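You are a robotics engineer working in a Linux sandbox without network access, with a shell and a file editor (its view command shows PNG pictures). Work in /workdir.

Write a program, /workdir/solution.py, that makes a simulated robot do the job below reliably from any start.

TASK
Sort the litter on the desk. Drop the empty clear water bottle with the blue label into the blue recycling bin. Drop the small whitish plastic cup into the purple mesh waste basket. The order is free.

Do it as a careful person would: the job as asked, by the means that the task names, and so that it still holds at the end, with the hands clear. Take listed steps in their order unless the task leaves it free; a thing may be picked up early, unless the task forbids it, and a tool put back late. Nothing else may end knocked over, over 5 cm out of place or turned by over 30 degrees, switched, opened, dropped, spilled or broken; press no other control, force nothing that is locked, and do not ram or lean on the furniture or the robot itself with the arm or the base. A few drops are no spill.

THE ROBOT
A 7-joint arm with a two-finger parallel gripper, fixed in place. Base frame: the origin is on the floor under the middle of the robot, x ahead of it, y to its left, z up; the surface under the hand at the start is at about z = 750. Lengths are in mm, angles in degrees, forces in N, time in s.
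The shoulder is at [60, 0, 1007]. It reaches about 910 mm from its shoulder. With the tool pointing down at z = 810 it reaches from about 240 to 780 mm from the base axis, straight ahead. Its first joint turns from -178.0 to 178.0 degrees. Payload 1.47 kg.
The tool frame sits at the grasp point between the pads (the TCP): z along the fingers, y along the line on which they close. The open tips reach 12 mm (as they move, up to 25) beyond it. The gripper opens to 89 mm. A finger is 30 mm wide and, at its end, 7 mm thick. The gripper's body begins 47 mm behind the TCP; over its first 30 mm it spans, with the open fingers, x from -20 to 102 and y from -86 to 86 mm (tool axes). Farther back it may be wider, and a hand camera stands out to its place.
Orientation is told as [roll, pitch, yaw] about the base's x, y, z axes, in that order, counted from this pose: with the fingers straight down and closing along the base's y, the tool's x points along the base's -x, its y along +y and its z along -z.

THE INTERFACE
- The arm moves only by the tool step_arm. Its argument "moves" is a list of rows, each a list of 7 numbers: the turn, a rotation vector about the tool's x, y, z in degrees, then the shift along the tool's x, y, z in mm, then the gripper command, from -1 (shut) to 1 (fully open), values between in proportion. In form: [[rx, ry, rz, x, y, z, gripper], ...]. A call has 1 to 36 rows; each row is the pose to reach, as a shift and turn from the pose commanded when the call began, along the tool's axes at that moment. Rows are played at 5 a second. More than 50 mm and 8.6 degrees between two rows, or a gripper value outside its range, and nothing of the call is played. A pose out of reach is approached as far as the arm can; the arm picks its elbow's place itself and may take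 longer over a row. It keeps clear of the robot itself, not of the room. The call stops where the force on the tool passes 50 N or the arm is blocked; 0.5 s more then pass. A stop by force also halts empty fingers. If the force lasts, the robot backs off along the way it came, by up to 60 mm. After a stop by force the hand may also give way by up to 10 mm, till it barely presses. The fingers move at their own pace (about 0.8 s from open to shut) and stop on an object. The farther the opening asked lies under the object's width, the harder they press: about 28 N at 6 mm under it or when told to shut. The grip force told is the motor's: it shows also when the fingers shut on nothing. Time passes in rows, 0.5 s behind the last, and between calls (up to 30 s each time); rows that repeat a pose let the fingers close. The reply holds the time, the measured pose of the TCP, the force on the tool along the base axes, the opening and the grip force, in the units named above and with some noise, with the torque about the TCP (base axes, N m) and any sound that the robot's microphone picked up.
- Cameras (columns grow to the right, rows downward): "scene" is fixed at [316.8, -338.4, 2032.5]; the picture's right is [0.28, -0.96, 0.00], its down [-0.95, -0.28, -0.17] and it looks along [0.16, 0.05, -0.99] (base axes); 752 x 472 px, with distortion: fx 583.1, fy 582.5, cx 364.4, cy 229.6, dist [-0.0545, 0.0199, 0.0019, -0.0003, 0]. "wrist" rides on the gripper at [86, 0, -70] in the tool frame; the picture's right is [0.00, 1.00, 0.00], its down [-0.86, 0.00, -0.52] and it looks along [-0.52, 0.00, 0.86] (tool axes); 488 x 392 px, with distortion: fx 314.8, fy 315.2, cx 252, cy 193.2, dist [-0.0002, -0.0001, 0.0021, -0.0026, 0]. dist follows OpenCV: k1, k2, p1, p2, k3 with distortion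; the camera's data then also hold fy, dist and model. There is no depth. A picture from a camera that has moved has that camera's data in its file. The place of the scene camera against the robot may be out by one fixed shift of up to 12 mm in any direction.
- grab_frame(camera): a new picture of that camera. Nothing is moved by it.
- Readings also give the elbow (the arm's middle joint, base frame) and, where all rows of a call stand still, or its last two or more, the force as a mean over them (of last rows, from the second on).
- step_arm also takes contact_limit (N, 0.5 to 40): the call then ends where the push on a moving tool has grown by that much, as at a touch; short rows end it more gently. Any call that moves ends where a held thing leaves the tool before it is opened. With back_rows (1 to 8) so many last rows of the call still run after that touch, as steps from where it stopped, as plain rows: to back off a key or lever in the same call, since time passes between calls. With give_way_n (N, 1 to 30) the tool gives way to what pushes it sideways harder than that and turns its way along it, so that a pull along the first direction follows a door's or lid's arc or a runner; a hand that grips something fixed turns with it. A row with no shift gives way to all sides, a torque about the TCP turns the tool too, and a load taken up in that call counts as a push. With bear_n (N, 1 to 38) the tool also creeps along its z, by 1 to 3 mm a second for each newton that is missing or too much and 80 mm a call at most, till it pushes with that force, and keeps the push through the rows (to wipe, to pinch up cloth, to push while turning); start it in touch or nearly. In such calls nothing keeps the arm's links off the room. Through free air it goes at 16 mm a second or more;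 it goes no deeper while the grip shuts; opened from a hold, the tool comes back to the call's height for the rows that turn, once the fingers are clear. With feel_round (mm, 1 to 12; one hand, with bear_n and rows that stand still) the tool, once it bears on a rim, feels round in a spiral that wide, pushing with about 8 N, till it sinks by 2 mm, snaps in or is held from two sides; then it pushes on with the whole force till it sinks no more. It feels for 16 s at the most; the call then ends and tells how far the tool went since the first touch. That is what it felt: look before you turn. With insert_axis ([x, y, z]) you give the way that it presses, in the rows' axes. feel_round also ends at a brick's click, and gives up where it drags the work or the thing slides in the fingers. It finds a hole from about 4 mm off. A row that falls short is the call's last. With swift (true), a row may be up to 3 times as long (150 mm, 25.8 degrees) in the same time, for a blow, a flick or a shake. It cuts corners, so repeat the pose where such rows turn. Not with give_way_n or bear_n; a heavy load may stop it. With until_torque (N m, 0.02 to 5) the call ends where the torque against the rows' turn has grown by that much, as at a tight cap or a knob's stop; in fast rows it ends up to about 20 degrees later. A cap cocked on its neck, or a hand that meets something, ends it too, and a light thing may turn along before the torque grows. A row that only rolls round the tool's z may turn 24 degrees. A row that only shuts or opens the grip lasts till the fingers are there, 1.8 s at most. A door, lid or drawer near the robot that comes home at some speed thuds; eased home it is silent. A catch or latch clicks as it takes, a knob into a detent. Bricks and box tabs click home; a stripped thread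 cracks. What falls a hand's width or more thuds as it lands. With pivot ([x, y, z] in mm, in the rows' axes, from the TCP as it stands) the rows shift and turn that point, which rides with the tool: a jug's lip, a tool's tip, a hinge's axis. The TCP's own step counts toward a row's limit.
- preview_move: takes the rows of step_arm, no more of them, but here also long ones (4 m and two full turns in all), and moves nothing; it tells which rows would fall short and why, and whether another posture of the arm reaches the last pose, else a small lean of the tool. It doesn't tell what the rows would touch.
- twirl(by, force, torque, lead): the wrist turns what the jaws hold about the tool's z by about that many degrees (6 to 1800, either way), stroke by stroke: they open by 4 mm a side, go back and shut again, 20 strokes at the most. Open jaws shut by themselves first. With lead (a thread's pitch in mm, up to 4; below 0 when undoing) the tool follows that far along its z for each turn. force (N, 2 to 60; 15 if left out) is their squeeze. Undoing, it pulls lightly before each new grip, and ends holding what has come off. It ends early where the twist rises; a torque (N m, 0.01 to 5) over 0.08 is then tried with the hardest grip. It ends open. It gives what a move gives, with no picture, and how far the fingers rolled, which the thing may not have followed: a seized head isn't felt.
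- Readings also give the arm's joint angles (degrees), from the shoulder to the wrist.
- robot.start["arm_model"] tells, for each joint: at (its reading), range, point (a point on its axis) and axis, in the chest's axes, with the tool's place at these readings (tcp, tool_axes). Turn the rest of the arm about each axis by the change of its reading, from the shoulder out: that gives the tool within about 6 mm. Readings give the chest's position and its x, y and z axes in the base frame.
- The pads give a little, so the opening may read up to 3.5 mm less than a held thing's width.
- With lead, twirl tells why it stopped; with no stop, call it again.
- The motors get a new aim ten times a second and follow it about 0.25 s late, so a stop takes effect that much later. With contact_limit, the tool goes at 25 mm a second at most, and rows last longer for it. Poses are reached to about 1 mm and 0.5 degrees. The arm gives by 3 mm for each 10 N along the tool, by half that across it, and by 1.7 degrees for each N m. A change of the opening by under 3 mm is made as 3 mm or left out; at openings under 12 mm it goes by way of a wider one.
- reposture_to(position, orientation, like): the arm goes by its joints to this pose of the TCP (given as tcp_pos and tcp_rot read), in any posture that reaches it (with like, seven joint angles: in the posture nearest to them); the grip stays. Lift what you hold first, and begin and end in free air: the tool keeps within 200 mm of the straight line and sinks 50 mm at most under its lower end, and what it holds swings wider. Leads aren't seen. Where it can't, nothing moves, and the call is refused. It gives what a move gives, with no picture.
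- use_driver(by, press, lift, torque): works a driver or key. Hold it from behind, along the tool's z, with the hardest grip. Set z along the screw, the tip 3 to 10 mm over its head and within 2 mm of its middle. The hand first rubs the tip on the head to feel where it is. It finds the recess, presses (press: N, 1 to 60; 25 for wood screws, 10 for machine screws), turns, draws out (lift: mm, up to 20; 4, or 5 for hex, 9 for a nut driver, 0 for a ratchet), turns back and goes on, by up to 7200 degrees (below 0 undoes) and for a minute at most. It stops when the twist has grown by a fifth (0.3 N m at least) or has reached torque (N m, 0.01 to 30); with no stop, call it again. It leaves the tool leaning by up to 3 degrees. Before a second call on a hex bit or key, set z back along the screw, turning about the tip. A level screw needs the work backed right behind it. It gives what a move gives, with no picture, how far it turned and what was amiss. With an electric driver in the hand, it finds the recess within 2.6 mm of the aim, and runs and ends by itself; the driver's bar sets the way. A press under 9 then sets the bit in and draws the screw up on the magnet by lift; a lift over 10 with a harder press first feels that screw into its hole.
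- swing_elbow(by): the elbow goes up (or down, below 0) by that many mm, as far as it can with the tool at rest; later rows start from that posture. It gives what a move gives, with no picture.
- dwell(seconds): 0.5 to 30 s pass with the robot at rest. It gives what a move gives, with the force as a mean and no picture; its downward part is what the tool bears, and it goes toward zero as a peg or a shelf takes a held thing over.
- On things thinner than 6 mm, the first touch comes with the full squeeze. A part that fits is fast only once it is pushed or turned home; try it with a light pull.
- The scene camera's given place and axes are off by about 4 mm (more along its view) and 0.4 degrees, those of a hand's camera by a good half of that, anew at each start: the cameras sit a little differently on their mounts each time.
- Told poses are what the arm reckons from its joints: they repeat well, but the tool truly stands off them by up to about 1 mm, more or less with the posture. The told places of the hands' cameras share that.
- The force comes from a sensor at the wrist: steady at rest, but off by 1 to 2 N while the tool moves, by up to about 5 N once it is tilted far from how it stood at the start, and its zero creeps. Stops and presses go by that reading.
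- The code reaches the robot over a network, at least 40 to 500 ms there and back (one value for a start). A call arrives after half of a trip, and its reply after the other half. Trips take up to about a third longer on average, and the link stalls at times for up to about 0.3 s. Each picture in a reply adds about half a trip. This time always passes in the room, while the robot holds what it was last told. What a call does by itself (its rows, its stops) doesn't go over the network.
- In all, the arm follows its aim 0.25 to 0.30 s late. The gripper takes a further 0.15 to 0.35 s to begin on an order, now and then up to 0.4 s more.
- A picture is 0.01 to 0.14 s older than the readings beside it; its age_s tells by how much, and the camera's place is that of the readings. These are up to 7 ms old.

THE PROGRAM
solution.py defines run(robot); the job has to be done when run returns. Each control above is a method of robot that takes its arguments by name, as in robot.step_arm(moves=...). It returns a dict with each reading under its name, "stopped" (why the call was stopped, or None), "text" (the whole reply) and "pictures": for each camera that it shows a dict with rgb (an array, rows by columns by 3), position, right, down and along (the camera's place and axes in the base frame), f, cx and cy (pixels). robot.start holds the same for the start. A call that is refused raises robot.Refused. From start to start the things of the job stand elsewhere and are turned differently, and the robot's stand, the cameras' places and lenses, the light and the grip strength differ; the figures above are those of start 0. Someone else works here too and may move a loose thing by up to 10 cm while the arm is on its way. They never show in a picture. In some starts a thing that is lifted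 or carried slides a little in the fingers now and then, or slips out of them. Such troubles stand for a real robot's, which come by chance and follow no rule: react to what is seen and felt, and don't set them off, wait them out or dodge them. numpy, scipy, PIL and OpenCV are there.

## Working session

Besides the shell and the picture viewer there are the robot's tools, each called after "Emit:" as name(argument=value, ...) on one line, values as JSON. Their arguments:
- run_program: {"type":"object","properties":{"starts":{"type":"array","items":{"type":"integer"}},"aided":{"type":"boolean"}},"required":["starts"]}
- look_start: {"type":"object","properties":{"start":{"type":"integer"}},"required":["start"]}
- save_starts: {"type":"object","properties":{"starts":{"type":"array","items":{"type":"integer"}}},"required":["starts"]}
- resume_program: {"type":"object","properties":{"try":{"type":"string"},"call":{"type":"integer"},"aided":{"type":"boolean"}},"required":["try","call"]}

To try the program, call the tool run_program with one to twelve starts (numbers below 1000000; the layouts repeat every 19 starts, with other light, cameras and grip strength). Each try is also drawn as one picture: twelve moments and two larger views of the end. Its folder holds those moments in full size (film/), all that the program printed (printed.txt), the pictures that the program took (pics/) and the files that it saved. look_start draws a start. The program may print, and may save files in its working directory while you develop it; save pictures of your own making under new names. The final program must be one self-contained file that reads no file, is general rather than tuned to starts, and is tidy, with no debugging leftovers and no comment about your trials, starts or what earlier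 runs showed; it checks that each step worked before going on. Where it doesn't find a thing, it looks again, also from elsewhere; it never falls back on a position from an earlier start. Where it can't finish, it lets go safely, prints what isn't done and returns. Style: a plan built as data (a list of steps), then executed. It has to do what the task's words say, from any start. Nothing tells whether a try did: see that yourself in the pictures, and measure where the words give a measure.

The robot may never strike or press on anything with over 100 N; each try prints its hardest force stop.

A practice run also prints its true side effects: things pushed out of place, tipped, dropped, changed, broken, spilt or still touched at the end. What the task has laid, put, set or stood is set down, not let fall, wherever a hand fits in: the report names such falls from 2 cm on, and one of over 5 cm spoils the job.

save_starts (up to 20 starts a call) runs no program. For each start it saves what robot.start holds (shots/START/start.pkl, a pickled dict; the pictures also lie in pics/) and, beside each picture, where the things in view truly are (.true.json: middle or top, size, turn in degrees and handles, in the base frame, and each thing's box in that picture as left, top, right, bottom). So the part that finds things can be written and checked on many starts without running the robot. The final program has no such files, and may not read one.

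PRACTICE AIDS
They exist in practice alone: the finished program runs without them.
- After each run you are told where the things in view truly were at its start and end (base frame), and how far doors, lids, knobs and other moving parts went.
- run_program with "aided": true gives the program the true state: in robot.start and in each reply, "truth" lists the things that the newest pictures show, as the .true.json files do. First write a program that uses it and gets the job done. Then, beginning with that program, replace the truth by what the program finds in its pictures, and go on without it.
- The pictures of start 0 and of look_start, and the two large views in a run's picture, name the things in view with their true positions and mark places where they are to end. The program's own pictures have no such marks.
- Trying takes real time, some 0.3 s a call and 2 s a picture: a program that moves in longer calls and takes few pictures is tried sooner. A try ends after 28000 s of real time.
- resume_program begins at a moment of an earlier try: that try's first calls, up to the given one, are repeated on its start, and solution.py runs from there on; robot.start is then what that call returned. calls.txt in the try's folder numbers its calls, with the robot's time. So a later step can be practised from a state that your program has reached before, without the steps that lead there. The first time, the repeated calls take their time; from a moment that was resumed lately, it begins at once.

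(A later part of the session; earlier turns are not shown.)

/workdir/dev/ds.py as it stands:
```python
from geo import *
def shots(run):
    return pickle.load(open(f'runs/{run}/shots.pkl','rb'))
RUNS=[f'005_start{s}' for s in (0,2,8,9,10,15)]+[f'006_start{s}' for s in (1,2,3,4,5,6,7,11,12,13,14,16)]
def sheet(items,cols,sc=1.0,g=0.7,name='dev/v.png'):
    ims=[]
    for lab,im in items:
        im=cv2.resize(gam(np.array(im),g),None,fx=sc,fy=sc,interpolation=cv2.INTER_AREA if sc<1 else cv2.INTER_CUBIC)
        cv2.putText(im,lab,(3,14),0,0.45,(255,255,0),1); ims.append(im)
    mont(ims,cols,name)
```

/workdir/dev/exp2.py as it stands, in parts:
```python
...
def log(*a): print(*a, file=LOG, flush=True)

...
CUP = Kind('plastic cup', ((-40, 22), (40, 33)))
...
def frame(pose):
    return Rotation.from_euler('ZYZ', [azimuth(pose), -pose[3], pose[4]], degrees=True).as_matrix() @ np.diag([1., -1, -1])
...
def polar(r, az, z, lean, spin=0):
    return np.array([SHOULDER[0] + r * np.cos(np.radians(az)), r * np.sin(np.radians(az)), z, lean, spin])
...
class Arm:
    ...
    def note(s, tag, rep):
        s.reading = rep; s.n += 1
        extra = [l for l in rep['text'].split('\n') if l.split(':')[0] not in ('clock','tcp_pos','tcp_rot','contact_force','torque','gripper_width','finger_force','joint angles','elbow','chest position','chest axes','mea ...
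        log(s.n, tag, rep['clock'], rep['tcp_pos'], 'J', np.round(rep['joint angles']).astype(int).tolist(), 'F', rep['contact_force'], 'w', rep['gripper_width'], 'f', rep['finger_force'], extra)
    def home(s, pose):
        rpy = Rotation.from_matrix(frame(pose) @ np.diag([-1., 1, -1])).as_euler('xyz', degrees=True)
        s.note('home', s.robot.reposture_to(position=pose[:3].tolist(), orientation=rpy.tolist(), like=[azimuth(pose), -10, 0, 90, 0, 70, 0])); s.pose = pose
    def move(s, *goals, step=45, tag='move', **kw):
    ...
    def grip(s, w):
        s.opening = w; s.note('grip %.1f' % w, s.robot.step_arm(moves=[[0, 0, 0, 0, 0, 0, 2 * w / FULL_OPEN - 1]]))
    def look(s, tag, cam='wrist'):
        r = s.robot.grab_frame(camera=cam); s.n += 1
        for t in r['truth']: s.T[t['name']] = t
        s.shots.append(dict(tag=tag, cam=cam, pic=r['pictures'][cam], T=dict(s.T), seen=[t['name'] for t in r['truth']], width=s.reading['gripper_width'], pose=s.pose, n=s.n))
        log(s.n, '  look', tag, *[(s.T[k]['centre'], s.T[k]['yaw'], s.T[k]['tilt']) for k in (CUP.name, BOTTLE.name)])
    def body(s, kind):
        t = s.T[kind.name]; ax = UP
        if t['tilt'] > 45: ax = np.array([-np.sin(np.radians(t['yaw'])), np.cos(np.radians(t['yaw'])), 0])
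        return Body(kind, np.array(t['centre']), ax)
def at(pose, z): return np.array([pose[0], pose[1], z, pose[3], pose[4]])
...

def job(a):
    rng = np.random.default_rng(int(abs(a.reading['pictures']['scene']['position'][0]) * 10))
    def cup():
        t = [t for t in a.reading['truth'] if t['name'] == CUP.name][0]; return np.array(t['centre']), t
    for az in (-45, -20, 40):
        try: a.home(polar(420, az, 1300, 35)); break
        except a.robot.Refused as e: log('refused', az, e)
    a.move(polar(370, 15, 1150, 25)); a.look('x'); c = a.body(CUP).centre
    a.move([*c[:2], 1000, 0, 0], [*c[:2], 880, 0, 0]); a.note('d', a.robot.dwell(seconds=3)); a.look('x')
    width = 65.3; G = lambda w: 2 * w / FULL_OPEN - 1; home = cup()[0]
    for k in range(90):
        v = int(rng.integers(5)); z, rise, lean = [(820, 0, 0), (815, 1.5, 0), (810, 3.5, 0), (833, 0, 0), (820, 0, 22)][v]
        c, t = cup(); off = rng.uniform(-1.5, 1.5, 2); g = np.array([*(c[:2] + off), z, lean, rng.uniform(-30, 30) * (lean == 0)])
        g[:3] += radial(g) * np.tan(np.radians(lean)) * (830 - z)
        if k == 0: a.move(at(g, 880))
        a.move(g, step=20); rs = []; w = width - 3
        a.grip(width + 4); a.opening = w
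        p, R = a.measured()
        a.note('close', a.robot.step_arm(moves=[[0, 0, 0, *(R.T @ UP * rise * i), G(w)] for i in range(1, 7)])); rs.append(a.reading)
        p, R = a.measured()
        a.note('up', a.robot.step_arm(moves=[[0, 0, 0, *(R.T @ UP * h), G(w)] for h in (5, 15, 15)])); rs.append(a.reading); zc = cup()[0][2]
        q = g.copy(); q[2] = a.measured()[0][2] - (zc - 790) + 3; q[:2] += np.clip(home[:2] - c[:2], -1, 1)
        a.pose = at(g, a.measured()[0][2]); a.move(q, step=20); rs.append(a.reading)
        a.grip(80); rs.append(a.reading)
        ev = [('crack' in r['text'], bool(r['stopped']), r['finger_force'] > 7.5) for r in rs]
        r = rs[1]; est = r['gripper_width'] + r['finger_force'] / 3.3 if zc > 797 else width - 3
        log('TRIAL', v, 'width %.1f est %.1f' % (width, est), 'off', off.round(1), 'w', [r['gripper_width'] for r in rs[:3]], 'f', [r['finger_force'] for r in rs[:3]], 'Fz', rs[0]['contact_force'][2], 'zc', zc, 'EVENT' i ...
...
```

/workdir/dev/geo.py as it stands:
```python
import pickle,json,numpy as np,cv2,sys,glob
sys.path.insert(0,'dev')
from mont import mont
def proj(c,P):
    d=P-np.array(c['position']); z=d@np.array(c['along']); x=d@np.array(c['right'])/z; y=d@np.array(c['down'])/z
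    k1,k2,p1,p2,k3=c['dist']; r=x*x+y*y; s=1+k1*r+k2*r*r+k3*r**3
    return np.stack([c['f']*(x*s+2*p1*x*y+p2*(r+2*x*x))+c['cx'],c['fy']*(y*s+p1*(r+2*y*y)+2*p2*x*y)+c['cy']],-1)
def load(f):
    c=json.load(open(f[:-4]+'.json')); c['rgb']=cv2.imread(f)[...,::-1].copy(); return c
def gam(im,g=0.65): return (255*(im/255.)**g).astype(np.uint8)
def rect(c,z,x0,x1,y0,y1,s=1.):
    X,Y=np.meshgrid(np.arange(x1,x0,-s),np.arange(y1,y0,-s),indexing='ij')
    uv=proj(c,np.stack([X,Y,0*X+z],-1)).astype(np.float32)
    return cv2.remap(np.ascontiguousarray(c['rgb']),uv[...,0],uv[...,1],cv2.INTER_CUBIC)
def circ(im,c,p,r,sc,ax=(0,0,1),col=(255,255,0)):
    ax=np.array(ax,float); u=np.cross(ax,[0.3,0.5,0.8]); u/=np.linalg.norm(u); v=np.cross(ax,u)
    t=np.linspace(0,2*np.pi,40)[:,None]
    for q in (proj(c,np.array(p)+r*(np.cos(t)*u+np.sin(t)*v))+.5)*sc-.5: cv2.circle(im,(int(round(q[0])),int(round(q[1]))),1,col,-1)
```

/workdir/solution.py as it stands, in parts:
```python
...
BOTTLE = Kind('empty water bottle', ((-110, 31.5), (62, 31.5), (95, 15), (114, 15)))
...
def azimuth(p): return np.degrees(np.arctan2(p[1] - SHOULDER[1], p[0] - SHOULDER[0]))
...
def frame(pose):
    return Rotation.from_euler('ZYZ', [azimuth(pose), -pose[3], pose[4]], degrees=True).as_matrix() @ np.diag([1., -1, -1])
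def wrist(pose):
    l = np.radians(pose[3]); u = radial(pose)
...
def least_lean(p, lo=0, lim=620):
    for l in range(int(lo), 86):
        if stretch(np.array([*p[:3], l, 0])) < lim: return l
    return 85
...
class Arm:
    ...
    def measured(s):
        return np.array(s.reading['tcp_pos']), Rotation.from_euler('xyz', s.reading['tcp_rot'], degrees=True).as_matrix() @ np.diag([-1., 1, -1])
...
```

View /workdir/dev/v.png

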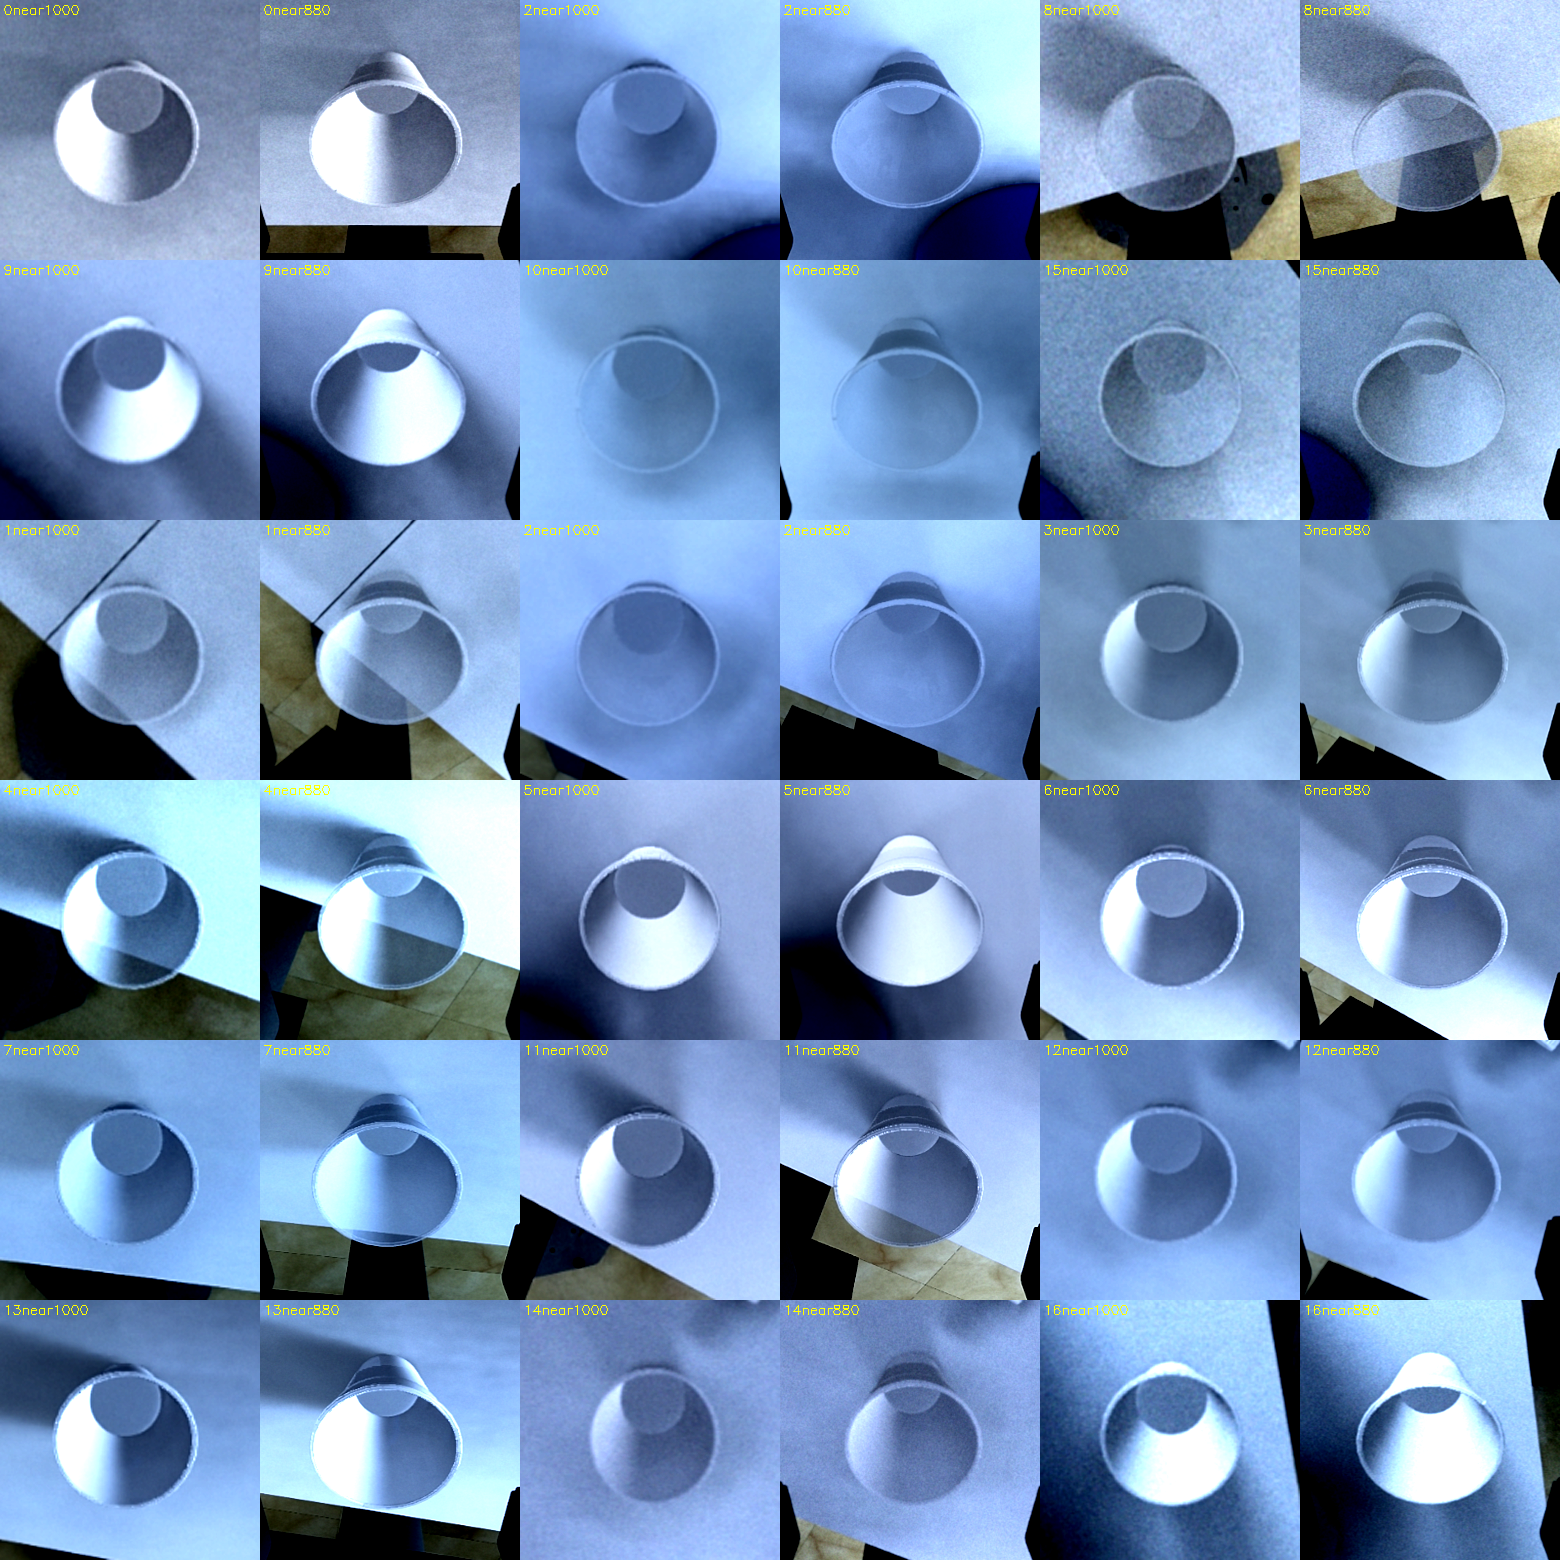

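```bash
cd /workdir; python3 - <<'E'
s=open('dev/exp2.py').read()
head=s[:s.index('def job(a):')]
open('dev/head.py','w').write(head)
open('solution.py','w').write(head+'''
def job(a):
    rng = np.random.default_rng(int(abs(a.reading['pictures']['scene']['position'][0]) * 10))
    def cup():
        t = [t for t in a.reading['truth'] if t['name'] == CUP.name][0]; return np.array(t['centre']), t
    for az in (-45, -20, 40):
        try: a.home(polar(420, az, 1300, 35)); break
        except a.robot.Refused as e: log('refused', az, e)
    a.move(polar(370, 15, 1150, 25)); a.look('x'); c = a.body(CUP).centre
    a.move([*c[:2], 1000, 0, 0], [*c[:2], 880, 0, 0]); a.note('d', a.robot.dwell(seconds=3)); a.look('x')
    for k in range(3):
        c, t = cup(); g = np.array([*c[:2], 828, 0, 0.])
        g[:3] += frame(g)[:, 1] * 29.5
        a.opening = 30; a.move(at(g, 880)); a.move(g, step=20); a.look('at')
        a.grip(14); a.grip([6, 3, 0][k]); a.look('held')
        a.move(at(g, 880), step=20); a.look('held'); log(cup())
        a.move(at(g, 829), step=20); a.grip(30); a.move(at(g, 880)); a.look('x'); log(cup())
    a.grip(89); a.move(at(g, 950))
''')
E
```

```text
(no output)
```

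Emit:
run_program(starts=[1,6], aided=true)

```text
start 1: the program ran to its end; ended at 61 s after 44 calls; force stops 0; side effects: none; picture: runs/009_start1/film.png
truly, at the start (base frame, mm): empty water bottle middle [660.0, 219.0, 781.0], turned 89.0 degrees; recycling bin middle [491.0, -268.0, 885.0], turned -162.0 degrees; plastic cup middle [430.0, 249.0, 790.0], turned -149.0 degrees; waste basket middle [607.0, -559.0, 872.0], turned -176.0 degrees
truly, at the end (base frame, mm): empty water bottle middle [660.0, 219.0, 781.0], turned 89.0 degrees; recycling bin middle [491.0, -268.0, 885.0], turned -162.0 degrees; plastic cup middle [496.0, 292.0, 790.0], turned -149.0 degrees; waste basket middle [607.0, -559.0, 872.0], turned -176.0 degrees; bottle cap middle [553.0, 219.0, 780.0], turned 89.0 degrees; plastic wrapper middle [782.0, 425.0, 761.0], its own corners [[762.0, 569.0, 778.0], [791.0, 282.0, 777.0], [802.0, 281.0, 778.0], [773.0, 568.0, 777.0]], 52% lying open; tangled dark cable middle [869.0, 228.0, 765.0]; small power strip switch middle [870.0, 177.0, 779.0], turned to 12.0 degrees (shut -12.0, open 12.0); small strip's lead middle [875.0, 254.0, 758.0]; small power strip middle [883.0, 124.0, 763.0], turned -76.0 degrees
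truly, parts that move: small power strip switch turns from -12 (shut) to 12 (open) degrees: 12 at the start, 12 to 12 on the way, 12 at the end

start 6: the program ran to its end; ended at 49 s after 44 calls; force stops 0; side effects: none; picture: runs/009_start6/film.png
truly, at the start (base frame, mm): empty water bottle middle [610.0, 269.0, 781.0], turned 89.0 degrees; recycling bin middle [466.0, -32.0, 885.0], turned -141.0 degrees; plastic cup middle [383.0, 273.0, 790.0], turned 42.0 degrees; waste basket middle [526.0, -423.0, 872.0], turned -62.0 degrees
truly, at the end (base frame, mm): empty water bottle middle [610.0, 269.0, 781.0], turned 89.0 degrees; recycling bin middle [466.0, -32.0, 885.0], turned -141.0 degrees; plastic cup middle [403.0, 251.0, 790.0], turned 33.0 degrees; waste basket middle [526.0, -423.0, 872.0], turned -62.0 degrees; bottle cap middle [503.0, 269.0, 780.0], turned 89.0 degrees; small power strip switch middle [820.0, 227.0, 779.0], turned to 12.0 degrees (shut -12.0, open 12.0); plastic wrapper middle [732.0, 475.0, 761.0], its own corners [[712.0, 619.0, 778.0], [741.0, 332.0, 777.0], [753.0, 331.0, 778.0], [723.0, 618.0, 777.0]], 52% lying open; spare black cable plug middle [790.0, 95.0, 754.0], turned 91.0 degrees; tangled dark cable middle [819.0, 278.0, 765.0]
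truly, parts that move: small power strip switch turns from -12 (shut) to 12 (open) degrees: 12 at the start, 12 to 12 on the way, 12 at the end
```

```bash
cd /workdir; cut -c1-230 runs/009_start1/log.txt; cat > dev/x.py <<'E'
from ds import *
S=shots('009_start1')
sheet([(s['tag'],s['pic']['rgb']) for s in S[2:10]],4,0.8)
E
python3 dev/x.py
```

```text
1 home 4.0 [357.5, -297.1, 1299.5] J [-45, -28, 0, 102, 0, 71, 0] F [0.4, 0.0, 0.3] w 88.9 f 0.1 []
2 move 7.2 [416.8, 96.1, 1150.7] J [-5, -41, 13, 129, 13, 66, -11] F [0.2, 0.1, -0.2] w 88.9 f 0.0 []
3   look x ([430.0, 249.0, 790.0], -149.0, 0) ([660.0, 219.0, 781.0], 89.0, 90)
4 move 10.7 [430.3, 249.2, 880.3] J [2, 2, 32, 130, -2, 48, 1] F [0.4, 0.2, 0.3] w 88.9 f 0.0 []
5 d 14.5 [430.4, 248.9, 880.5] J [2, 2, 32, 130, -2, 48, 1] F [0.0, -0.1, 0.2] w 88.9 f 0.1 []
6   look x ([477.0, 314.0, 790.0], -150.0, 0) ([660.0, 219.0, 781.0], 89.0, 90)
7 move 16.9 [495.9, 290.6, 879.4] J [6, 18, 30, 112, -11, 54, 8] F [0.7, 0.1, 0.0] w 29.6 f 0.1 []
8 move 18.3 [494.1, 290.5, 827.6] J [5, 23, 31, 115, -16, 46, 11] F [0.2, -0.1, 0.1] w 29.6 f 0.1 []
9   look at ([477.0, 314.0, 790.0], -150.0, 0) ([660.0, 219.0, 781.0], 89.0, 90)
10 grip 14.0 20.2 [494.1, 290.4, 828.0] J [5, 23, 31, 115, -16, 46, 11] F [0.2, -0.1, 0.2] w 13.5 f 0.1 []
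11 grip 6.0 21.7 [495.9, 290.5, 831.7] J [5, 23, 31, 115, -16, 46, 11] F [0.9, -1.3, 5.1] w 7.5 f 6.8 []
12   look held ([482.0, 311.0, 792.0], -151.0, 6) ([660.0, 219.0, 781.0], 89.0, 90)
13 move 23.7 [492.9, 290.4, 876.1] J [4, 18, 33, 112, -12, 53, 8] F [0.4, 0.2, 0.0] w 7.5 f 5.7 []
14   look held ([478.0, 311.0, 836.0], -151.0, 7) ([660.0, 219.0, 781.0], 89.0, 90)
(array([478., 311., 836.]), {'name': 'plastic cup', 'centre': [478.0, 311.0, 836.0], 'size': [68.0, 66.0, 80.0], 'yaw': -151.0, 'tilt': 7, 'foot_top_z': [793.0, 880.0]})
15 move 25.6 [495.9, 290.7, 831.1] J [5, 23, 30, 114, -16, 46, 11] F [0.5, -1.8, 3.8] w 7.5 f 6.1 []
16 grip 30.0 27.7 [495.9, 290.8, 831.1] J [5, 23, 30, 114, -16, 47, 11] F [0.1, -0.2, -0.1] w 29.9 f 0.1 []
17 move 29.0 [493.8, 289.9, 877.9] J [4, 18, 32, 112, -12, 53, 9] F [0.3, -0.1, 0.0] w 29.9 f 0.0 []
18   look x ([484.0, 307.0, 790.0], -150.0, 0) ([660.0, 219.0, 781.0], 89.0, 90)
(array([484., 307., 790.]), {'name': 'plastic cup', 'centre': [484.0, 307.0, 790.0], 'size': [68.0, 66.0, 80.0], 'yaw': -150.0, 'tilt': 0, 'foot_top_z': [750.0, 830.0]})
19 move 30.5 [501.3, 283.6, 880.3] J [4, 18, 32, 112, -12, 53, 8] F [0.2, 0.1, 0.0] w 29.9 f 0.1 []
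20 move 32.0 [501.6, 283.4, 827.6] J [5, 23, 29, 114, -16, 46, 11] F [0.3, 0.0, 0.5] w 29.9 f 0.1 []
21   look at ([484.0, 307.0, 790.0], -150.0, 0) ([660.0, 219.0, 781.0], 89.0, 90)
22 grip 14.0 34.2 [501.6, 283.2, 827.8] J [5, 23, 29, 114, -16, 46, 11] F [0.3, 0.0, 0.4] w 14.0 f 0.1 []
23 grip 3.0 36.3 [503.2, 283.7, 831.7] J [5, 23, 30, 114, -15, 46, 11] F [0.1, -0.8, 6.2] w 7.5 f 23.3 []
24   look held ([490.0, 304.0, 792.0], -151.0, 6) ([660.0, 219.0, 781.0], 89.0, 90)
25 move 38.4 [500.5, 282.6, 876.5] J [4, 18, 31, 112, -12, 53, 8] F [0.1, 0.0, 0.5] w 7.3 f 23.6 []
26   look held ([486.0, 303.0, 837.0], -151.0, 7) ([660.0, 219.0, 781.0], 89.0, 90)
(array([486., 303., 837.]), {'name': 'plastic cup', 'centre': [486.0, 303.0, 837.0], 'size': [68.0, 66.0, 80.0], 'yaw': -151.0, 'tilt': 7, 'foot_top_z': [793.0, 881.0]})
27 move 40.3 [502.0, 283.0, 831.9] J [6, 23, 29, 114, -15, 47, 10] F [-0.7, -2.7, 7.5] w 7.5 f 23.9 []
28 grip 30.0 42.6 [501.9, 283.1, 832.0] J [6, 23, 29, 114, -15, 47, 10] F [0.1, 0.2, 0.0] w 29.6 f 0.0 []
29 move 43.9 [499.6, 283.2, 876.4] J [4, 18, 31, 112, -12, 52, 8] F [-0.2, 0.5, 0.4] w 29.6 f 0.0 []
30   look x ([490.0, 300.0, 790.0], -150.0, 0) ([660.0, 219.0, 781.0], 89.0, 90)
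(array([490., 300., 790.]), {'name': 'plastic cup', 'centre': [490.0, 300.0, 790.0], 'size': [68.0, 66.0, 80.0], 'yaw': -150.0, 'tilt': 0, 'foot_top_z': [750.0, 830.0]})
31 move 45.4 [507.1, 276.2, 880.1] J [4, 18, 30, 112, -11, 53, 8] F [0.5, 0.3, 0.1] w 29.6 f 0.0 []
32 move 46.8 [507.1, 275.2, 827.8] J [6, 23, 28, 114, -15, 46, 11] F [0.2, -0.2, -0.1] w 29.6 f 0.1 []
33   look at ([490.0, 300.0, 790.0], -150.0, 0) ([660.0, 219.0, 781.0], 89.0, 90)
34 grip 14.0 48.9 [507.1, 275.0, 828.1] J [6, 23, 28, 114, -15, 46, 11] F [0.7, -0.3, -0.2] w 13.5 f 0.1 []
35 grip 0.0 50.5 [508.9, 275.6, 831.8] J [5, 23, 28, 114, -14, 46, 10] F [0.4, -0.5, 5.6] w 7.3 f 27.9 []
36   look held ([495.0, 297.0, 793.0], -152.0, 6) ([660.0, 219.0, 781.0], 89.0, 90)
37 move 52.4 [504.8, 275.6, 876.3] J [4, 18, 30, 112, -12, 53, 8] F [0.4, -0.1, 0.2] w 7.3 f 27.4 []
38   look held ([492.0, 296.0, 836.0], -152.0, 8) ([660.0, 219.0, 781.0], 89.0, 90)
(array([491., 296., 836.]), {'name': 'plastic cup', 'centre': [491.0, 296.0, 836.0], 'size': [68.0, 66.0, 80.0], 'yaw': -152.0, 'tilt': 8, 'foot_top_z': [792.0, 881.0]})
39 move 54.4 [508.2, 275.3, 832.3] J [6, 23, 28, 114, -15, 47, 10] F [-0.7, -2.8, 6.7] w 7.5 f 28.2 []
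40 grip 30.0 56.3 [508.2, 275.3, 832.3] J [6, 23, 28, 114, -14, 47, 10] F [0.2, -0.3, 0.1] w 30.4 f 0.0 []
41 move 57.6 [506.1, 276.1, 876.1] J [5, 18, 29, 112, -11, 53, 8] F [0.1, 0.0, 0.2] w 30.4 f 0.0 []
42   look x ([496.0, 292.0, 790.0], -149.0, 0) ([660.0, 219.0, 781.0], 89.0, 90)
(array([496., 292., 790.]), {'name': 'plastic cup', 'centre': [496.0, 292.0, 790.0], 'size': [68.0, 66.0, 80.0], 'yaw': -149.0, 'tilt': 0, 'foot_top_z': [750.0, 830.0]})
43 grip 89.0 59.9 [506.3, 276.5, 876.0] J [5, 18, 29, 112, -11, 53, 8] F [0.3, 0.0, 0.3] w 88.4 f 0.0 []
44 move 61.2 [505.4, 275.7, 950.2] J [4, 12, 30, 106, -7, 63, 5] F [0.3, 0.2, -0.2] w 88.4 f 0.0 []
```

View /workdir/dev/v.png

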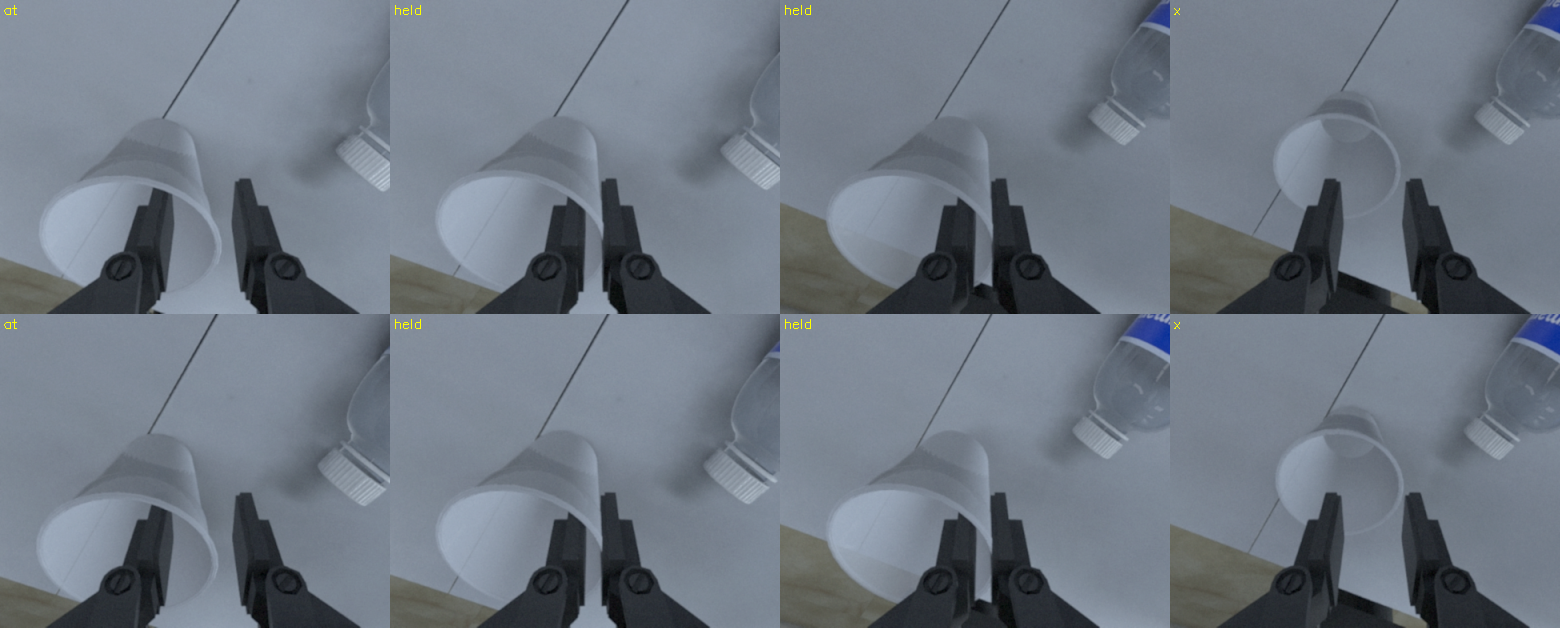

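```bash
cd /workdir; python3 - <<'E'
head=open('dev/head.py').read()
head=head.replace("""degrees=True).as_matrix() @ np.diag([1., -1, -1])
def wrist""","""degrees=True).as_matrix() @ np.diag([1., -1, -1]) @ Rotation.from_euler('x', ROLL[0], degrees=True).as_matrix()
ROLL=[0]
def wrist""")
open('solution.py','w').write(head+'''
def job(a):
    rng = np.random.default_rng(int(abs(a.reading['pictures']['scene']['position'][0]) * 10))
    def get(k):
        t = [t for t in a.reading['truth'] if t['name'] == k.name][0]; return np.array(t['centre']), t
    for az in (-45, -20, 40):
        try: a.home(polar(420, az, 1300, 35)); break
        except a.robot.Refused as e: log('refused', az, e)
    a.move(polar(370, 15, 1150, 25)); a.look('x'); c = a.body(CUP).centre
    a.move([*c[:2], 1000, 0, 0], [*c[:2], 880, 0, 0]); a.note('d', a.robot.dwell(seconds=3)); a.look('x')
    ROLL[0] = 7; home = get(CUP)[0]
    for k in range(40):
        c, t = get(CUP); off = rng.uniform(-3, 3, 2); g = np.array([*(c[:2] + off), rng.choice([822, 826, 830]), 0, rng.uniform(-25, 25)])
        g[:3] += frame(g)[:, 1] * 29.5 * [1, 1, 0]; w = rng.choice([5.5, 4.5, 3.5]); rs = []
        a.opening = 32; a.move(at(g, 865)); a.move(g, step=20); rs.append(a.reading)
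        a.grip(14); rs.append(a.reading); a.grip(w); rs.append(a.reading)
        a.move(at(g, 860), step=20); rs.append(a.reading); cc, t = get(CUP)
        q = at(g, a.measured()[0][2] - (cc[2] - 790) + 2); q[:2] += np.clip(home[:2] - c[:2], -3, 3)
        a.move(q, step=20); rs.append(a.reading); a.grip(32); rs.append(a.reading); a.move(at(q, 865))
        ev = [('heard' in r['text'], bool(r['stopped'])) for r in rs]
        log('TRIAL cup z', g[2], 'cmd', w, 'off', off.round(1), 'w', [r['gripper_width'] for r in rs[1:4]], 'f', [r['finger_force'] for r in rs[1:4]], 'Fz', rs[2]['contact_force'][2], 'zc', cc[2], 'tilt', t['tilt'], 'EVENT' if np.any(ev) else '', np.argwhere(ev).tolist())
        if get(CUP)[1]['tilt'] > 5: break
    ROLL[0] = 0; a.opening = 89
    a.move(at(g, 1100)); b = a.body(BOTTLE); a.move([b.centre[0] - 60, b.centre[1], 1100, 25, 0]); a.look('x')
    for k in range(40):
        c, t = get(BOTTLE); ax = np.array([-np.sin(np.radians(t['yaw'])), np.cos(np.radians(t['yaw'])), 0]); s = rng.choice([5, 25, 45]); w = rng.choice([56, 54]); rs = []
        c = c + s * ax + [0, rng.uniform(-3, 3), 0]
        g = np.array([*c[:2], 783, 0, (np.degrees(np.arctan2(-ax[1], -ax[0])) - azimuth(c) + 90) % 180 - 90]); g[3] = least_lean(g, lim=630)
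        up = at(g, 820); up[3] = least_lean(up, lim=630)
        if k == 0: a.move([*g[:2], 950, least_lean([*g[:2], 950]), g[4]]); a.note('d', a.robot.dwell(seconds=3)); a.look('x')
        a.move(up); a.move(g, step=20); a.grip(65); rs.append(a.reading); a.grip(w); rs.append(a.reading)
        a.move(up, step=20); rs.append(a.reading); cc, t = get(BOTTLE); a.move(at(g, 784), step=20); rs.append(a.reading); a.grip(80); rs.append(a.reading)
        ev = [('heard' in r['text'], bool(r['stopped'])) for r in rs]
        log('TRIAL bottle s', s, 'cmd', w, 'w', [r['gripper_width'] for r in rs[:4]], 'f', [r['finger_force'] for r in rs[:4]], 'Fz', rs[1]['contact_force'][2], 'zc', cc[2], 'tilt', t['tilt'], 'EVENT' if np.any(ev) else '', np.argwhere(ev).tolist())
    a.grip(89); a.move([*g[:2], 950, least_lean([*g[:2], 950]), g[4]])
''')
E
```

```text
(no output)
```

Emit:
run_program(starts=[1,18,7,4], aided=true)

```text
start 1: the program crashed; ended at 15 s after 7 calls; force stops 0; side effects: none; picture: runs/010_start1/film.png
truly, at the start (base frame, mm): empty water bottle middle [660.0, 219.0, 781.0], turned 89.0 degrees; recycling bin middle [491.0, -268.0, 885.0], turned -162.0 degrees; plastic cup middle [430.0, 249.0, 790.0], turned -149.0 degrees; waste basket middle [607.0, -559.0, 872.0], turned -176.0 degrees
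truly, at the end (base frame, mm): empty water bottle middle [660.0, 219.0, 781.0], turned 89.0 degrees; recycling bin middle [491.0, -268.0, 885.0], turned -162.0 degrees; plastic cup middle [430.0, 249.0, 790.0], turned -149.0 degrees; waste basket middle [607.0, -559.0, 872.0], turned -176.0 degrees; bottle cap middle [553.0, 219.0, 780.0], turned 89.0 degrees; plastic wrapper middle [782.0, 425.0, 761.0], its own corners [[762.0, 569.0, 778.0], [791.0, 282.0, 777.0], [802.0, 281.0, 778.0], [773.0, 568.0, 777.0]], 52% lying open
Traceback (most recent call last):
  File "solution.py", line 110, in run
    try: job(a)
         ~~~^^^
  File "solution.py", line 128, in job
    a.opening = 32; a.move(at(g, 865)); a.move(g, step=20); rs.append(a.reading)
                    ~~~~~~^^^^^^^^^^^^
  File "solution.py", line 86, in move
    s.note(tag, s.robot.step_arm(moves=np.array(rows).tolist(), **kw))
                ~~~~~~~~~~~~~~~~^^^^^^^^^^^^^^^^^^^^^^^^^^^^^^^^^^^^^
Refused: row 1 steps farther than a row can; nothing moved

start 18: the program ran to its end; ended at 803 s after 614 calls; force stops 0; side effects: none; picture: runs/010_start18/film.png
truly, at the start (base frame, mm): empty water bottle middle [610.0, 169.0, 781.0], turned 89.0 degrees; recycling bin middle [491.0, -256.0, 885.0], turned -171.0 degrees; plastic cup middle [388.0, 159.0, 790.0], turned 45.0 degrees; waste basket middle [524.0, -519.0, 872.0], turned 0.0 degrees
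truly, at the end (base frame, mm): empty water bottle middle [615.0, 110.0, 781.0], turned 63.0 degrees; recycling bin middle [491.0, -256.0, 885.0], turned -171.0 degrees; plastic cup middle [454.0, 204.0, 790.0], turned -109.0 degrees; waste basket middle [524.0, -519.0, 872.0], turned 0.0 degrees; bottle cap middle [520.0, 157.0, 780.0], turned 63.0 degrees; small power strip switch middle [820.0, 127.0, 779.0], turned to 12.0 degrees (shut -12.0, open 12.0); tangled dark cable middle [819.0, 178.0, 765.0]; desktop adapter middle [839.0, 49.0, 785.0], turned -76.0 degrees; spare black cable plug middle [790.0, -5.0, 754.0], turned 91.0 degrees; small power strip middle [833.0, 74.0, 763.0], turned -76.0 degrees; small strip's lead middle [825.0, 204.0, 758.0]; spare black cable plug middle [813.0, 14.0, 754.0], turned 105.0 degrees; plastic wrapper middle [732.0, 375.0, 761.0], its own corners [[712.0, 519.0, 778.0], [741.0, 232.0, 777.0], [752.0, 231.0, 778.0], [723.0, 518.0, 777.0]], 52% lying open; laptop cable middle [907.0, 113.0, 757.0]; white line cord middle [815.0, -118.0, 776.0]; laptop cable jack middle [894.0, 22.0, 755.0], turned -82.0 degrees
truly, parts that move: small power strip switch turns from -12 (shut) to 12 (open) degrees: 12 at the start, 12 to 12 on the way, 12 at the end

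start 7: the program ran to its end; ended at 727 s after 614 calls; force stops 0; side effects: none; picture: runs/010_start7/film.png
truly, at the start (base frame, mm): empty water bottle middle [710.0, 169.0, 781.0], turned 89.0 degrees; recycling bin middle [626.0, -200.0, 885.0], turned -91.0 degrees; plastic cup middle [450.0, 58.0, 790.0], turned 159.0 degrees; waste basket middle [622.0, -595.0, 872.0], turned 127.0 degrees
truly, at the end (base frame, mm): empty water bottle middle [718.0, 174.0, 781.0], turned 73.0 degrees; recycling bin middle [626.0, -200.0, 885.0], turned -91.0 degrees; plastic cup middle [455.0, 58.0, 790.0], turned -7.0 degrees; waste basket middle [622.0, -595.0, 872.0], turned 127.0 degrees; bottle cap middle [616.0, 203.0, 780.0], turned 73.0 degrees; small power strip switch middle [920.0, 127.0, 779.0], turned to 12.0 degrees (shut -12.0, open 12.0); tangled dark cable middle [919.0, 178.0, 765.0]; small strip's lead middle [925.0, 204.0, 758.0]; plastic wrapper middle [832.0, 375.0, 761.0], its own corners [[812.0, 519.0, 778.0], [841.0, 232.0, 777.0], [852.0, 231.0, 778.0], [823.0, 518.0, 777.0]], 52% lying open; desktop adapter middle [939.0, 49.0, 785.0], turned -76.0 degrees; small power strip middle [933.0, 74.0, 763.0], turned -76.0 degrees; spare black cable plug middle [890.0, -5.0, 754.0], turned 91.0 degrees; spare black cable plug middle [913.0, 14.0, 754.0], turned 105.0 degrees; coiled network cable middle [982.0, 312.0, 759.0]; laptop cable middle [1007.0, 113.0, 757.0]; white line cord middle [915.0, -118.0, 776.0]
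truly, parts that move: small power strip switch turns from -12 (shut) to 12 (open) degrees: 12 at the start, 12 to 12 on the way, 12 at the end

start 4: the program ran to its end; ended at 796 s after 614 calls; force stops 0; side effects: recycling bin was pushed out of place; picture: runs/010_start4/film.png
truly, at the start (base frame, mm): empty water bottle middle [710.0, 169.0, 781.0], turned 89.0 degrees; recycling bin middle [629.0, -242.0, 885.0], turned 88.0 degrees; plastic cup middle [398.0, -149.0, 790.0], turned 91.0 degrees; waste basket middle [645.0, -533.0, 872.0], turned 82.0 degrees
truly, at the end (base frame, mm): empty water bottle middle [730.0, 177.0, 781.0], turned 53.0 degrees; recycling bin middle [702.0, -268.0, 885.0], turned 96.0 degrees; plastic cup middle [472.0, -196.0, 790.0], turned -18.0 degrees; waste basket middle [645.0, -533.0, 872.0], turned 82.0 degrees; bottle cap middle [644.0, 240.0, 780.0], turned 53.0 degrees; small power strip switch middle [920.0, 127.0, 779.0], turned to 12.0 degrees (shut -12.0, open 12.0); tangled dark cable middle [919.0, 178.0, 765.0]; small strip's lead middle [925.0, 204.0, 758.0]; plastic wrapper middle [832.0, 375.0, 761.0], its own corners [[812.0, 519.0, 778.0], [841.0, 232.0, 777.0], [852.0, 231.0, 778.0], [823.0, 518.0, 777.0]], 52% lying open; desktop adapter middle [939.0, 49.0, 785.0], turned -76.0 degrees; small power strip middle [933.0, 74.0, 763.0], turned -76.0 degrees; spare black cable plug middle [890.0, -5.0, 754.0], turned 91.0 degrees; spare black cable plug middle [913.0, 14.0, 754.0], turned 105.0 degrees; coiled network cable middle [982.0, 312.0, 759.0]; laptop cable middle [1007.0, 113.0, 757.0]; white line cord middle [915.0, -118.0, 776.0]
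truly, parts that move: small power strip switch turns from -12 (shut) to 12 (open) degrees: 12 at the start, 12 to 12 on the way, 12 at the end
```

```bash
cd /workdir; for s in 18 7 4; do echo == $s; grep -c TRIAL runs/010_start$s/log.txt; grep EVENT runs/010_start$s/log.txt | cut -c1-200; grep 'TRIAL cup' runs/010_start$s/log.txt | head -7 | cut -c7-200;  grep 'TRIAL bottle' runs/010_start$s/log.txt | head -7 | cut -c7-200; done; grep -h -E "leant|heard|stopped" runs/010_start4/log.txt | head -5 | cut -c1-260
```

```text
== 18
80
cup z 830.0 cmd 5.5 off [2.3 2.1] w [14.0, 7.3, 7.3] f [0.0, 22.5, 22.5] Fz 0.1 zc 819.0 tilt 0  []
cup z 830.0 cmd 5.5 off [-1.5  2.8] w [14.3, 7.5, 7.5] f [0.2, 6.4, 6.5] Fz 0.1 zc 821.0 tilt 0  []
cup z 830.0 cmd 3.5 off [ 2.8 -0.5] w [14.0, 7.3, 7.3] f [0.0, 24.1, 24.0] Fz 0.5 zc 821.0 tilt 1  []
cup z 826.0 cmd 5.5 off [1.1 0. ] w [14.3, 7.5, 7.5] f [0.1, 6.3, 6.8] Fz 0.2 zc 824.0 tilt 0  []
cup z 830.0 cmd 4.5 off [-2.1  3. ] w [14.0, 8.1, 8.1] f [0.1, 8.9, 8.6] Fz 0.4 zc 821.0 tilt 1  []
cup z 830.0 cmd 5.5 off [-0.8 -2.8] w [14.3, 7.5, 7.5] f [0.0, 7.1, 6.8] Fz 0.1 zc 820.0 tilt 0  []
cup z 822.0 cmd 3.5 off [-0.9  2.7] w [14.0, 8.1, 8.1] f [0.3, 21.5, 21.7] Fz 0.8 zc 828.0 tilt 1  []
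bottle s 5 cmd 54 w [64.5, 59.3, 58.8, 58.8] f [0.0, 15.0, 15.5, 14.9] Fz 2.7 zc 818.0 tilt 90  []
bottle s 5 cmd 56 w [65.3, 58.5, 58.5, 58.5] f [0.2, 7.1, 7.2, 6.6] Fz 0.4 zc 818.0 tilt 90  []
bottle s 25 cmd 54 w [65.3, 58.0, 58.0, 58.0] f [0.0, 12.2, 11.6, 11.7] Fz 3.1 zc 815.0 tilt 90  []
bottle s 25 cmd 56 w [65.3, 58.5, 58.5, 58.5] f [0.1, 6.7, 6.1, 6.8] Fz 0.8 zc 818.0 tilt 90  []
bottle s 5 cmd 56 w [65.3, 58.5, 58.5, 58.5] f [0.1, 7.0, 7.4, 6.9] Fz 0.8 zc 817.0 tilt 90  []
bottle s 25 cmd 54 w [65.3, 57.7, 57.7, 57.7] f [0.1, 11.7, 11.6, 12.1] Fz 3.6 zc 816.0 tilt 90  []
bottle s 25 cmd 56 w [64.7, 58.8, 58.8, 58.8] f [0.0, 6.6, 7.2, 7.3] Fz 0.4 zc 816.0 tilt 90  []
== 7
80
cup z 830.0 cmd 3.5 off [2.4 2.9] w [13.6, 7.6, 7.6] f [0.0, 9.2, 8.0] Fz 0.2 zc 821.0 tilt 0  []
cup z 830.0 cmd 4.5 off [-2.1  2.5] w [14.5, 7.1, 7.1] f [0.0, 5.2, 5.3] Fz 0.1 zc 821.0 tilt 0  []
cup z 826.0 cmd 5.5 off [2.7 2.6] w [14.0, 7.6, 7.6] f [0.1, 3.1, 2.8] Fz 0.2 zc 825.0 tilt 0  []
cup z 822.0 cmd 5.5 off [-0.7 -0.1] w [14.5, 8.1, 8.1] f [0.0, 6.8, 7.1] Fz 0.0 zc 829.0 tilt 0  []
cup z 822.0 cmd 4.5 off [ 0.3 -1.6] w [13.6, 8.1, 8.1] f [0.1, 17.1, 16.7] Fz 0.5 zc 828.0 tilt 1  []
cup z 830.0 cmd 4.5 off [-1.6 -2.3] w [14.5, 8.1, 8.1] f [0.0, 6.7, 6.1] Fz -0.2 zc 821.0 tilt 0  []
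cup z 826.0 cmd 5.5 off [-2.   1.6] w [13.6, 8.1, 8.1] f [0.0, 5.5, 5.4] Fz 0.1 zc 825.0 tilt 0  []
bottle s 25 cmd 54 w [64.9, 58.9, 58.9, 58.4] f [0.0, 9.1, 9.2, 8.7] Fz 1.0 zc 817.0 tilt 90  []
bottle s 25 cmd 56 w [64.9, 59.1, 59.1, 59.1] f [0.1, 6.2, 5.5, 6.0] Fz 0.6 zc 815.0 tilt 90  []
bottle s 5 cmd 56 w [64.9, 59.1, 58.9, 58.9] f [0.1, 6.5, 6.7, 6.3] Fz 0.6 zc 815.0 tilt 90  []
bottle s 5 cmd 54 w [64.4, 58.4, 58.4, 58.4] f [0.0, 9.3, 9.4, 9.5] Fz 0.5 zc 815.0 tilt 90  []
bottle s 45 cmd 56 w [64.9, 58.9, 58.9, 58.9] f [0.0, 5.8, 5.7, 5.4] Fz 0.4 zc 818.0 tilt 90  []
bottle s 5 cmd 56 w [64.4, 58.9, 58.9, 58.9] f [0.1, 6.7, 6.9, 6.7] Fz 0.6 zc 816.0 tilt 90  []
bottle s 5 cmd 56 w [64.4, 58.9, 58.9, 58.9] f [0.1, 6.4, 6.6, 6.0] Fz 0.7 zc 815.0 tilt 90  []
== 4
80
cup z 830.0 cmd 5.5 off [-1.3 -1.2] w [14.4, 7.9, 7.9] f [0.1, 6.6, 7.1] Fz 0.4 zc 817.0 tilt 3  []
cup z 822.0 cmd 4.5 off [ 2.2 -2.5] w [13.7, 7.2, 7.2] f [0.1, 20.2, 19.9] Fz 0.5 zc 828.0 tilt 1  []
cup z 822.0 cmd 5.5 off [0.4 2.7] w [14.4, 7.2, 7.2] f [0.0, 5.3, 5.1] Fz 0.3 zc 825.0 tilt 2  []
cup z 826.0 cmd 4.5 off [ 1.  -2.9] w [13.9, 7.6, 7.2] f [0.0, 7.3, 6.8] Fz 0.0 zc 825.0 tilt 0  []
cup z 826.0 cmd 3.5 off [-2.4 -1.5] w [13.9, 7.2, 7.2] f [0.0, 20.3, 20.1] Fz 0.2 zc 824.0 tilt 0  []
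cup z 826.0 cmd 5.5 off [-2.7 -0.6] w [13.7, 7.2, 7.2] f [0.0, 4.0, 4.1] Fz -0.3 zc 825.0 tilt 0  []
cup z 826.0 cmd 4.5 off [-0.9  0.3] w [13.9, 7.9, 7.9] f [0.0, 9.4, 8.0] Fz 0.5 zc 824.0 tilt 1  []
bottle s 45 cmd 56 w [64.8, 58.8, 58.8, 58.8] f [0.1, 6.1, 5.8, 6.5] Fz 0.4 zc 818.0 tilt 90  []
bottle s 45 cmd 56 w [65.2, 58.8, 58.8, 58.8] f [0.1, 5.9, 6.5, 5.8] Fz -0.4 zc 816.0 tilt 90  []
bottle s 25 cmd 54 w [65.2, 58.0, 58.0, 58.0] f [0.0, 10.2, 10.8, 10.1] Fz -0.3 zc 816.0 tilt 90  []
bottle s 25 cmd 54 w [65.2, 58.0, 58.0, 58.0] f [0.1, 10.2, 10.1, 9.9] Fz -0.3 zc 816.0 tilt 90  []
bottle s 25 cmd 54 w [64.3, 58.0, 58.0, 58.0] f [0.1, 10.9, 10.5, 10.3] Fz 1.5 zc 815.0 tilt 90  []
bottle s 25 cmd 54 w [65.2, 58.0, 58.0, 58.0] f [0.0, 11.1, 10.4, 10.7] Fz 0.0 zc 815.0 tilt 90  []
bottle s 25 cmd 56 w [65.2, 58.3, 58.3, 58.3] f [0.2, 7.0, 7.7, 7.5] Fz -0.1 zc 816.0 tilt 90  []
```

```bash
cd /workdir; cat > dev/x.py <<'E'
from ds import *
it=[]
for r in RUNS:
    S=shots(r)
    ss=[s for s in S if s['tag']=='near980']
    if not ss: continue
    s=ss[-1]; c=s['pic']; p=np.array(s['T']['empty water bottle']['centre'])
    im=rect(c,781,p[0]-135,p[0]+135,p[1]-45,p[1]+45,0.6).astype(float)
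    m=np.median(im); im=np.clip((im/m-1)*200+150,0,255).astype(np.uint8)
    for k in range(-120,121,20):
        y=int((135-k)/0.6); cv2.line(im,(0,y),(8 if k else 20,y),(255,0,0),1)
    it.append((r[9:],im))
sheet(it[:12],12,g=1,name='dev/v1.png')
it=[]
for r in RUNS:
    for s in shots(r):
        if s['tag']=='after' and s['cam']=='wrist':
            c=s['pic']; k=min(('recycling bin','waste basket'),key=lambda k:np.linalg.norm(np.array(s['T'][k]['centre'][:2])-s['pose'][:2])); p=s['T'][k]['centre']
            it.append((r[9:],rect(c,800,p[0]-150,p[0]+150,p[1]-150,p[1]+150,1.67)))
sheet(it[:30],10,name='dev/v2.png')
a=cv2.imread('dev/v1.png');b=cv2.imread('dev/v2.png'); w=max(a.shape[1],b.shape[1])
cv2.imwrite('dev/v.png',np.vstack([np.pad(i,((0,0),(0,w-i.shape[1]),(0,0))) for i in (a,b)]))
import json
for s in range(19):
    T={t['name']:t for f in glob.glob(f'shots/{s}/pics/*.true.json') for t in (lambda j: j if isinstance(j,list) else j.get('things',j))(json.load(open(f)))}
    print(s,*[[int(v) for v in T[k]['centre'][:2]] if k in T else None for k in ('plastic cup','empty water bottle','recycling bin','waste basket')])
E
python3 dev/x.py
```

```text
0 [442, 0] [660, 169] [610, -200] [531, -640]
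1 [430, 249] [660, 219] [491, -268] [607, -559]
2 [431, 228] [610, 219] [558, 15] [502, -555]
3 [397, 249] [610, 269] [497, -164] [527, -464]
4 [398, -149] [710, 169] [629, -242] [645, -533]
5 [425, -265] [660, 169] [610, -200] [588, -604]
6 [383, 273] [610, 269] [466, -32] [526, -423]
7 [450, 58] [710, 169] [626, -200] [622, -595]
8 [349, -91] [660, 169] [610, -200] [548, -574]
9 [466, -168] [710, 169] [660, -200] [620, -627]
10 [490, -1] [660, 219] [483, -222] [603, -522]
11 [416, -152] [660, 219] [610, -150] [584, -444]
12 [414, 228] [610, 219] [488, -76] [525, -495]
13 [421, 80] [660, 219] [610, -150] [571, -510]
14 [479, 215] [710, 269] [620, -26] [583, -374]
15 [338, -156] [610, 219] [560, -150] [482, -542]
16 [335, -84] [610, 219] [540, -71] [464, -353]
17 [389, -28] [710, 169] [610, -311] [587, -627]
18 [388, 159] [610, 169] [491, -256] [524, -519]
```

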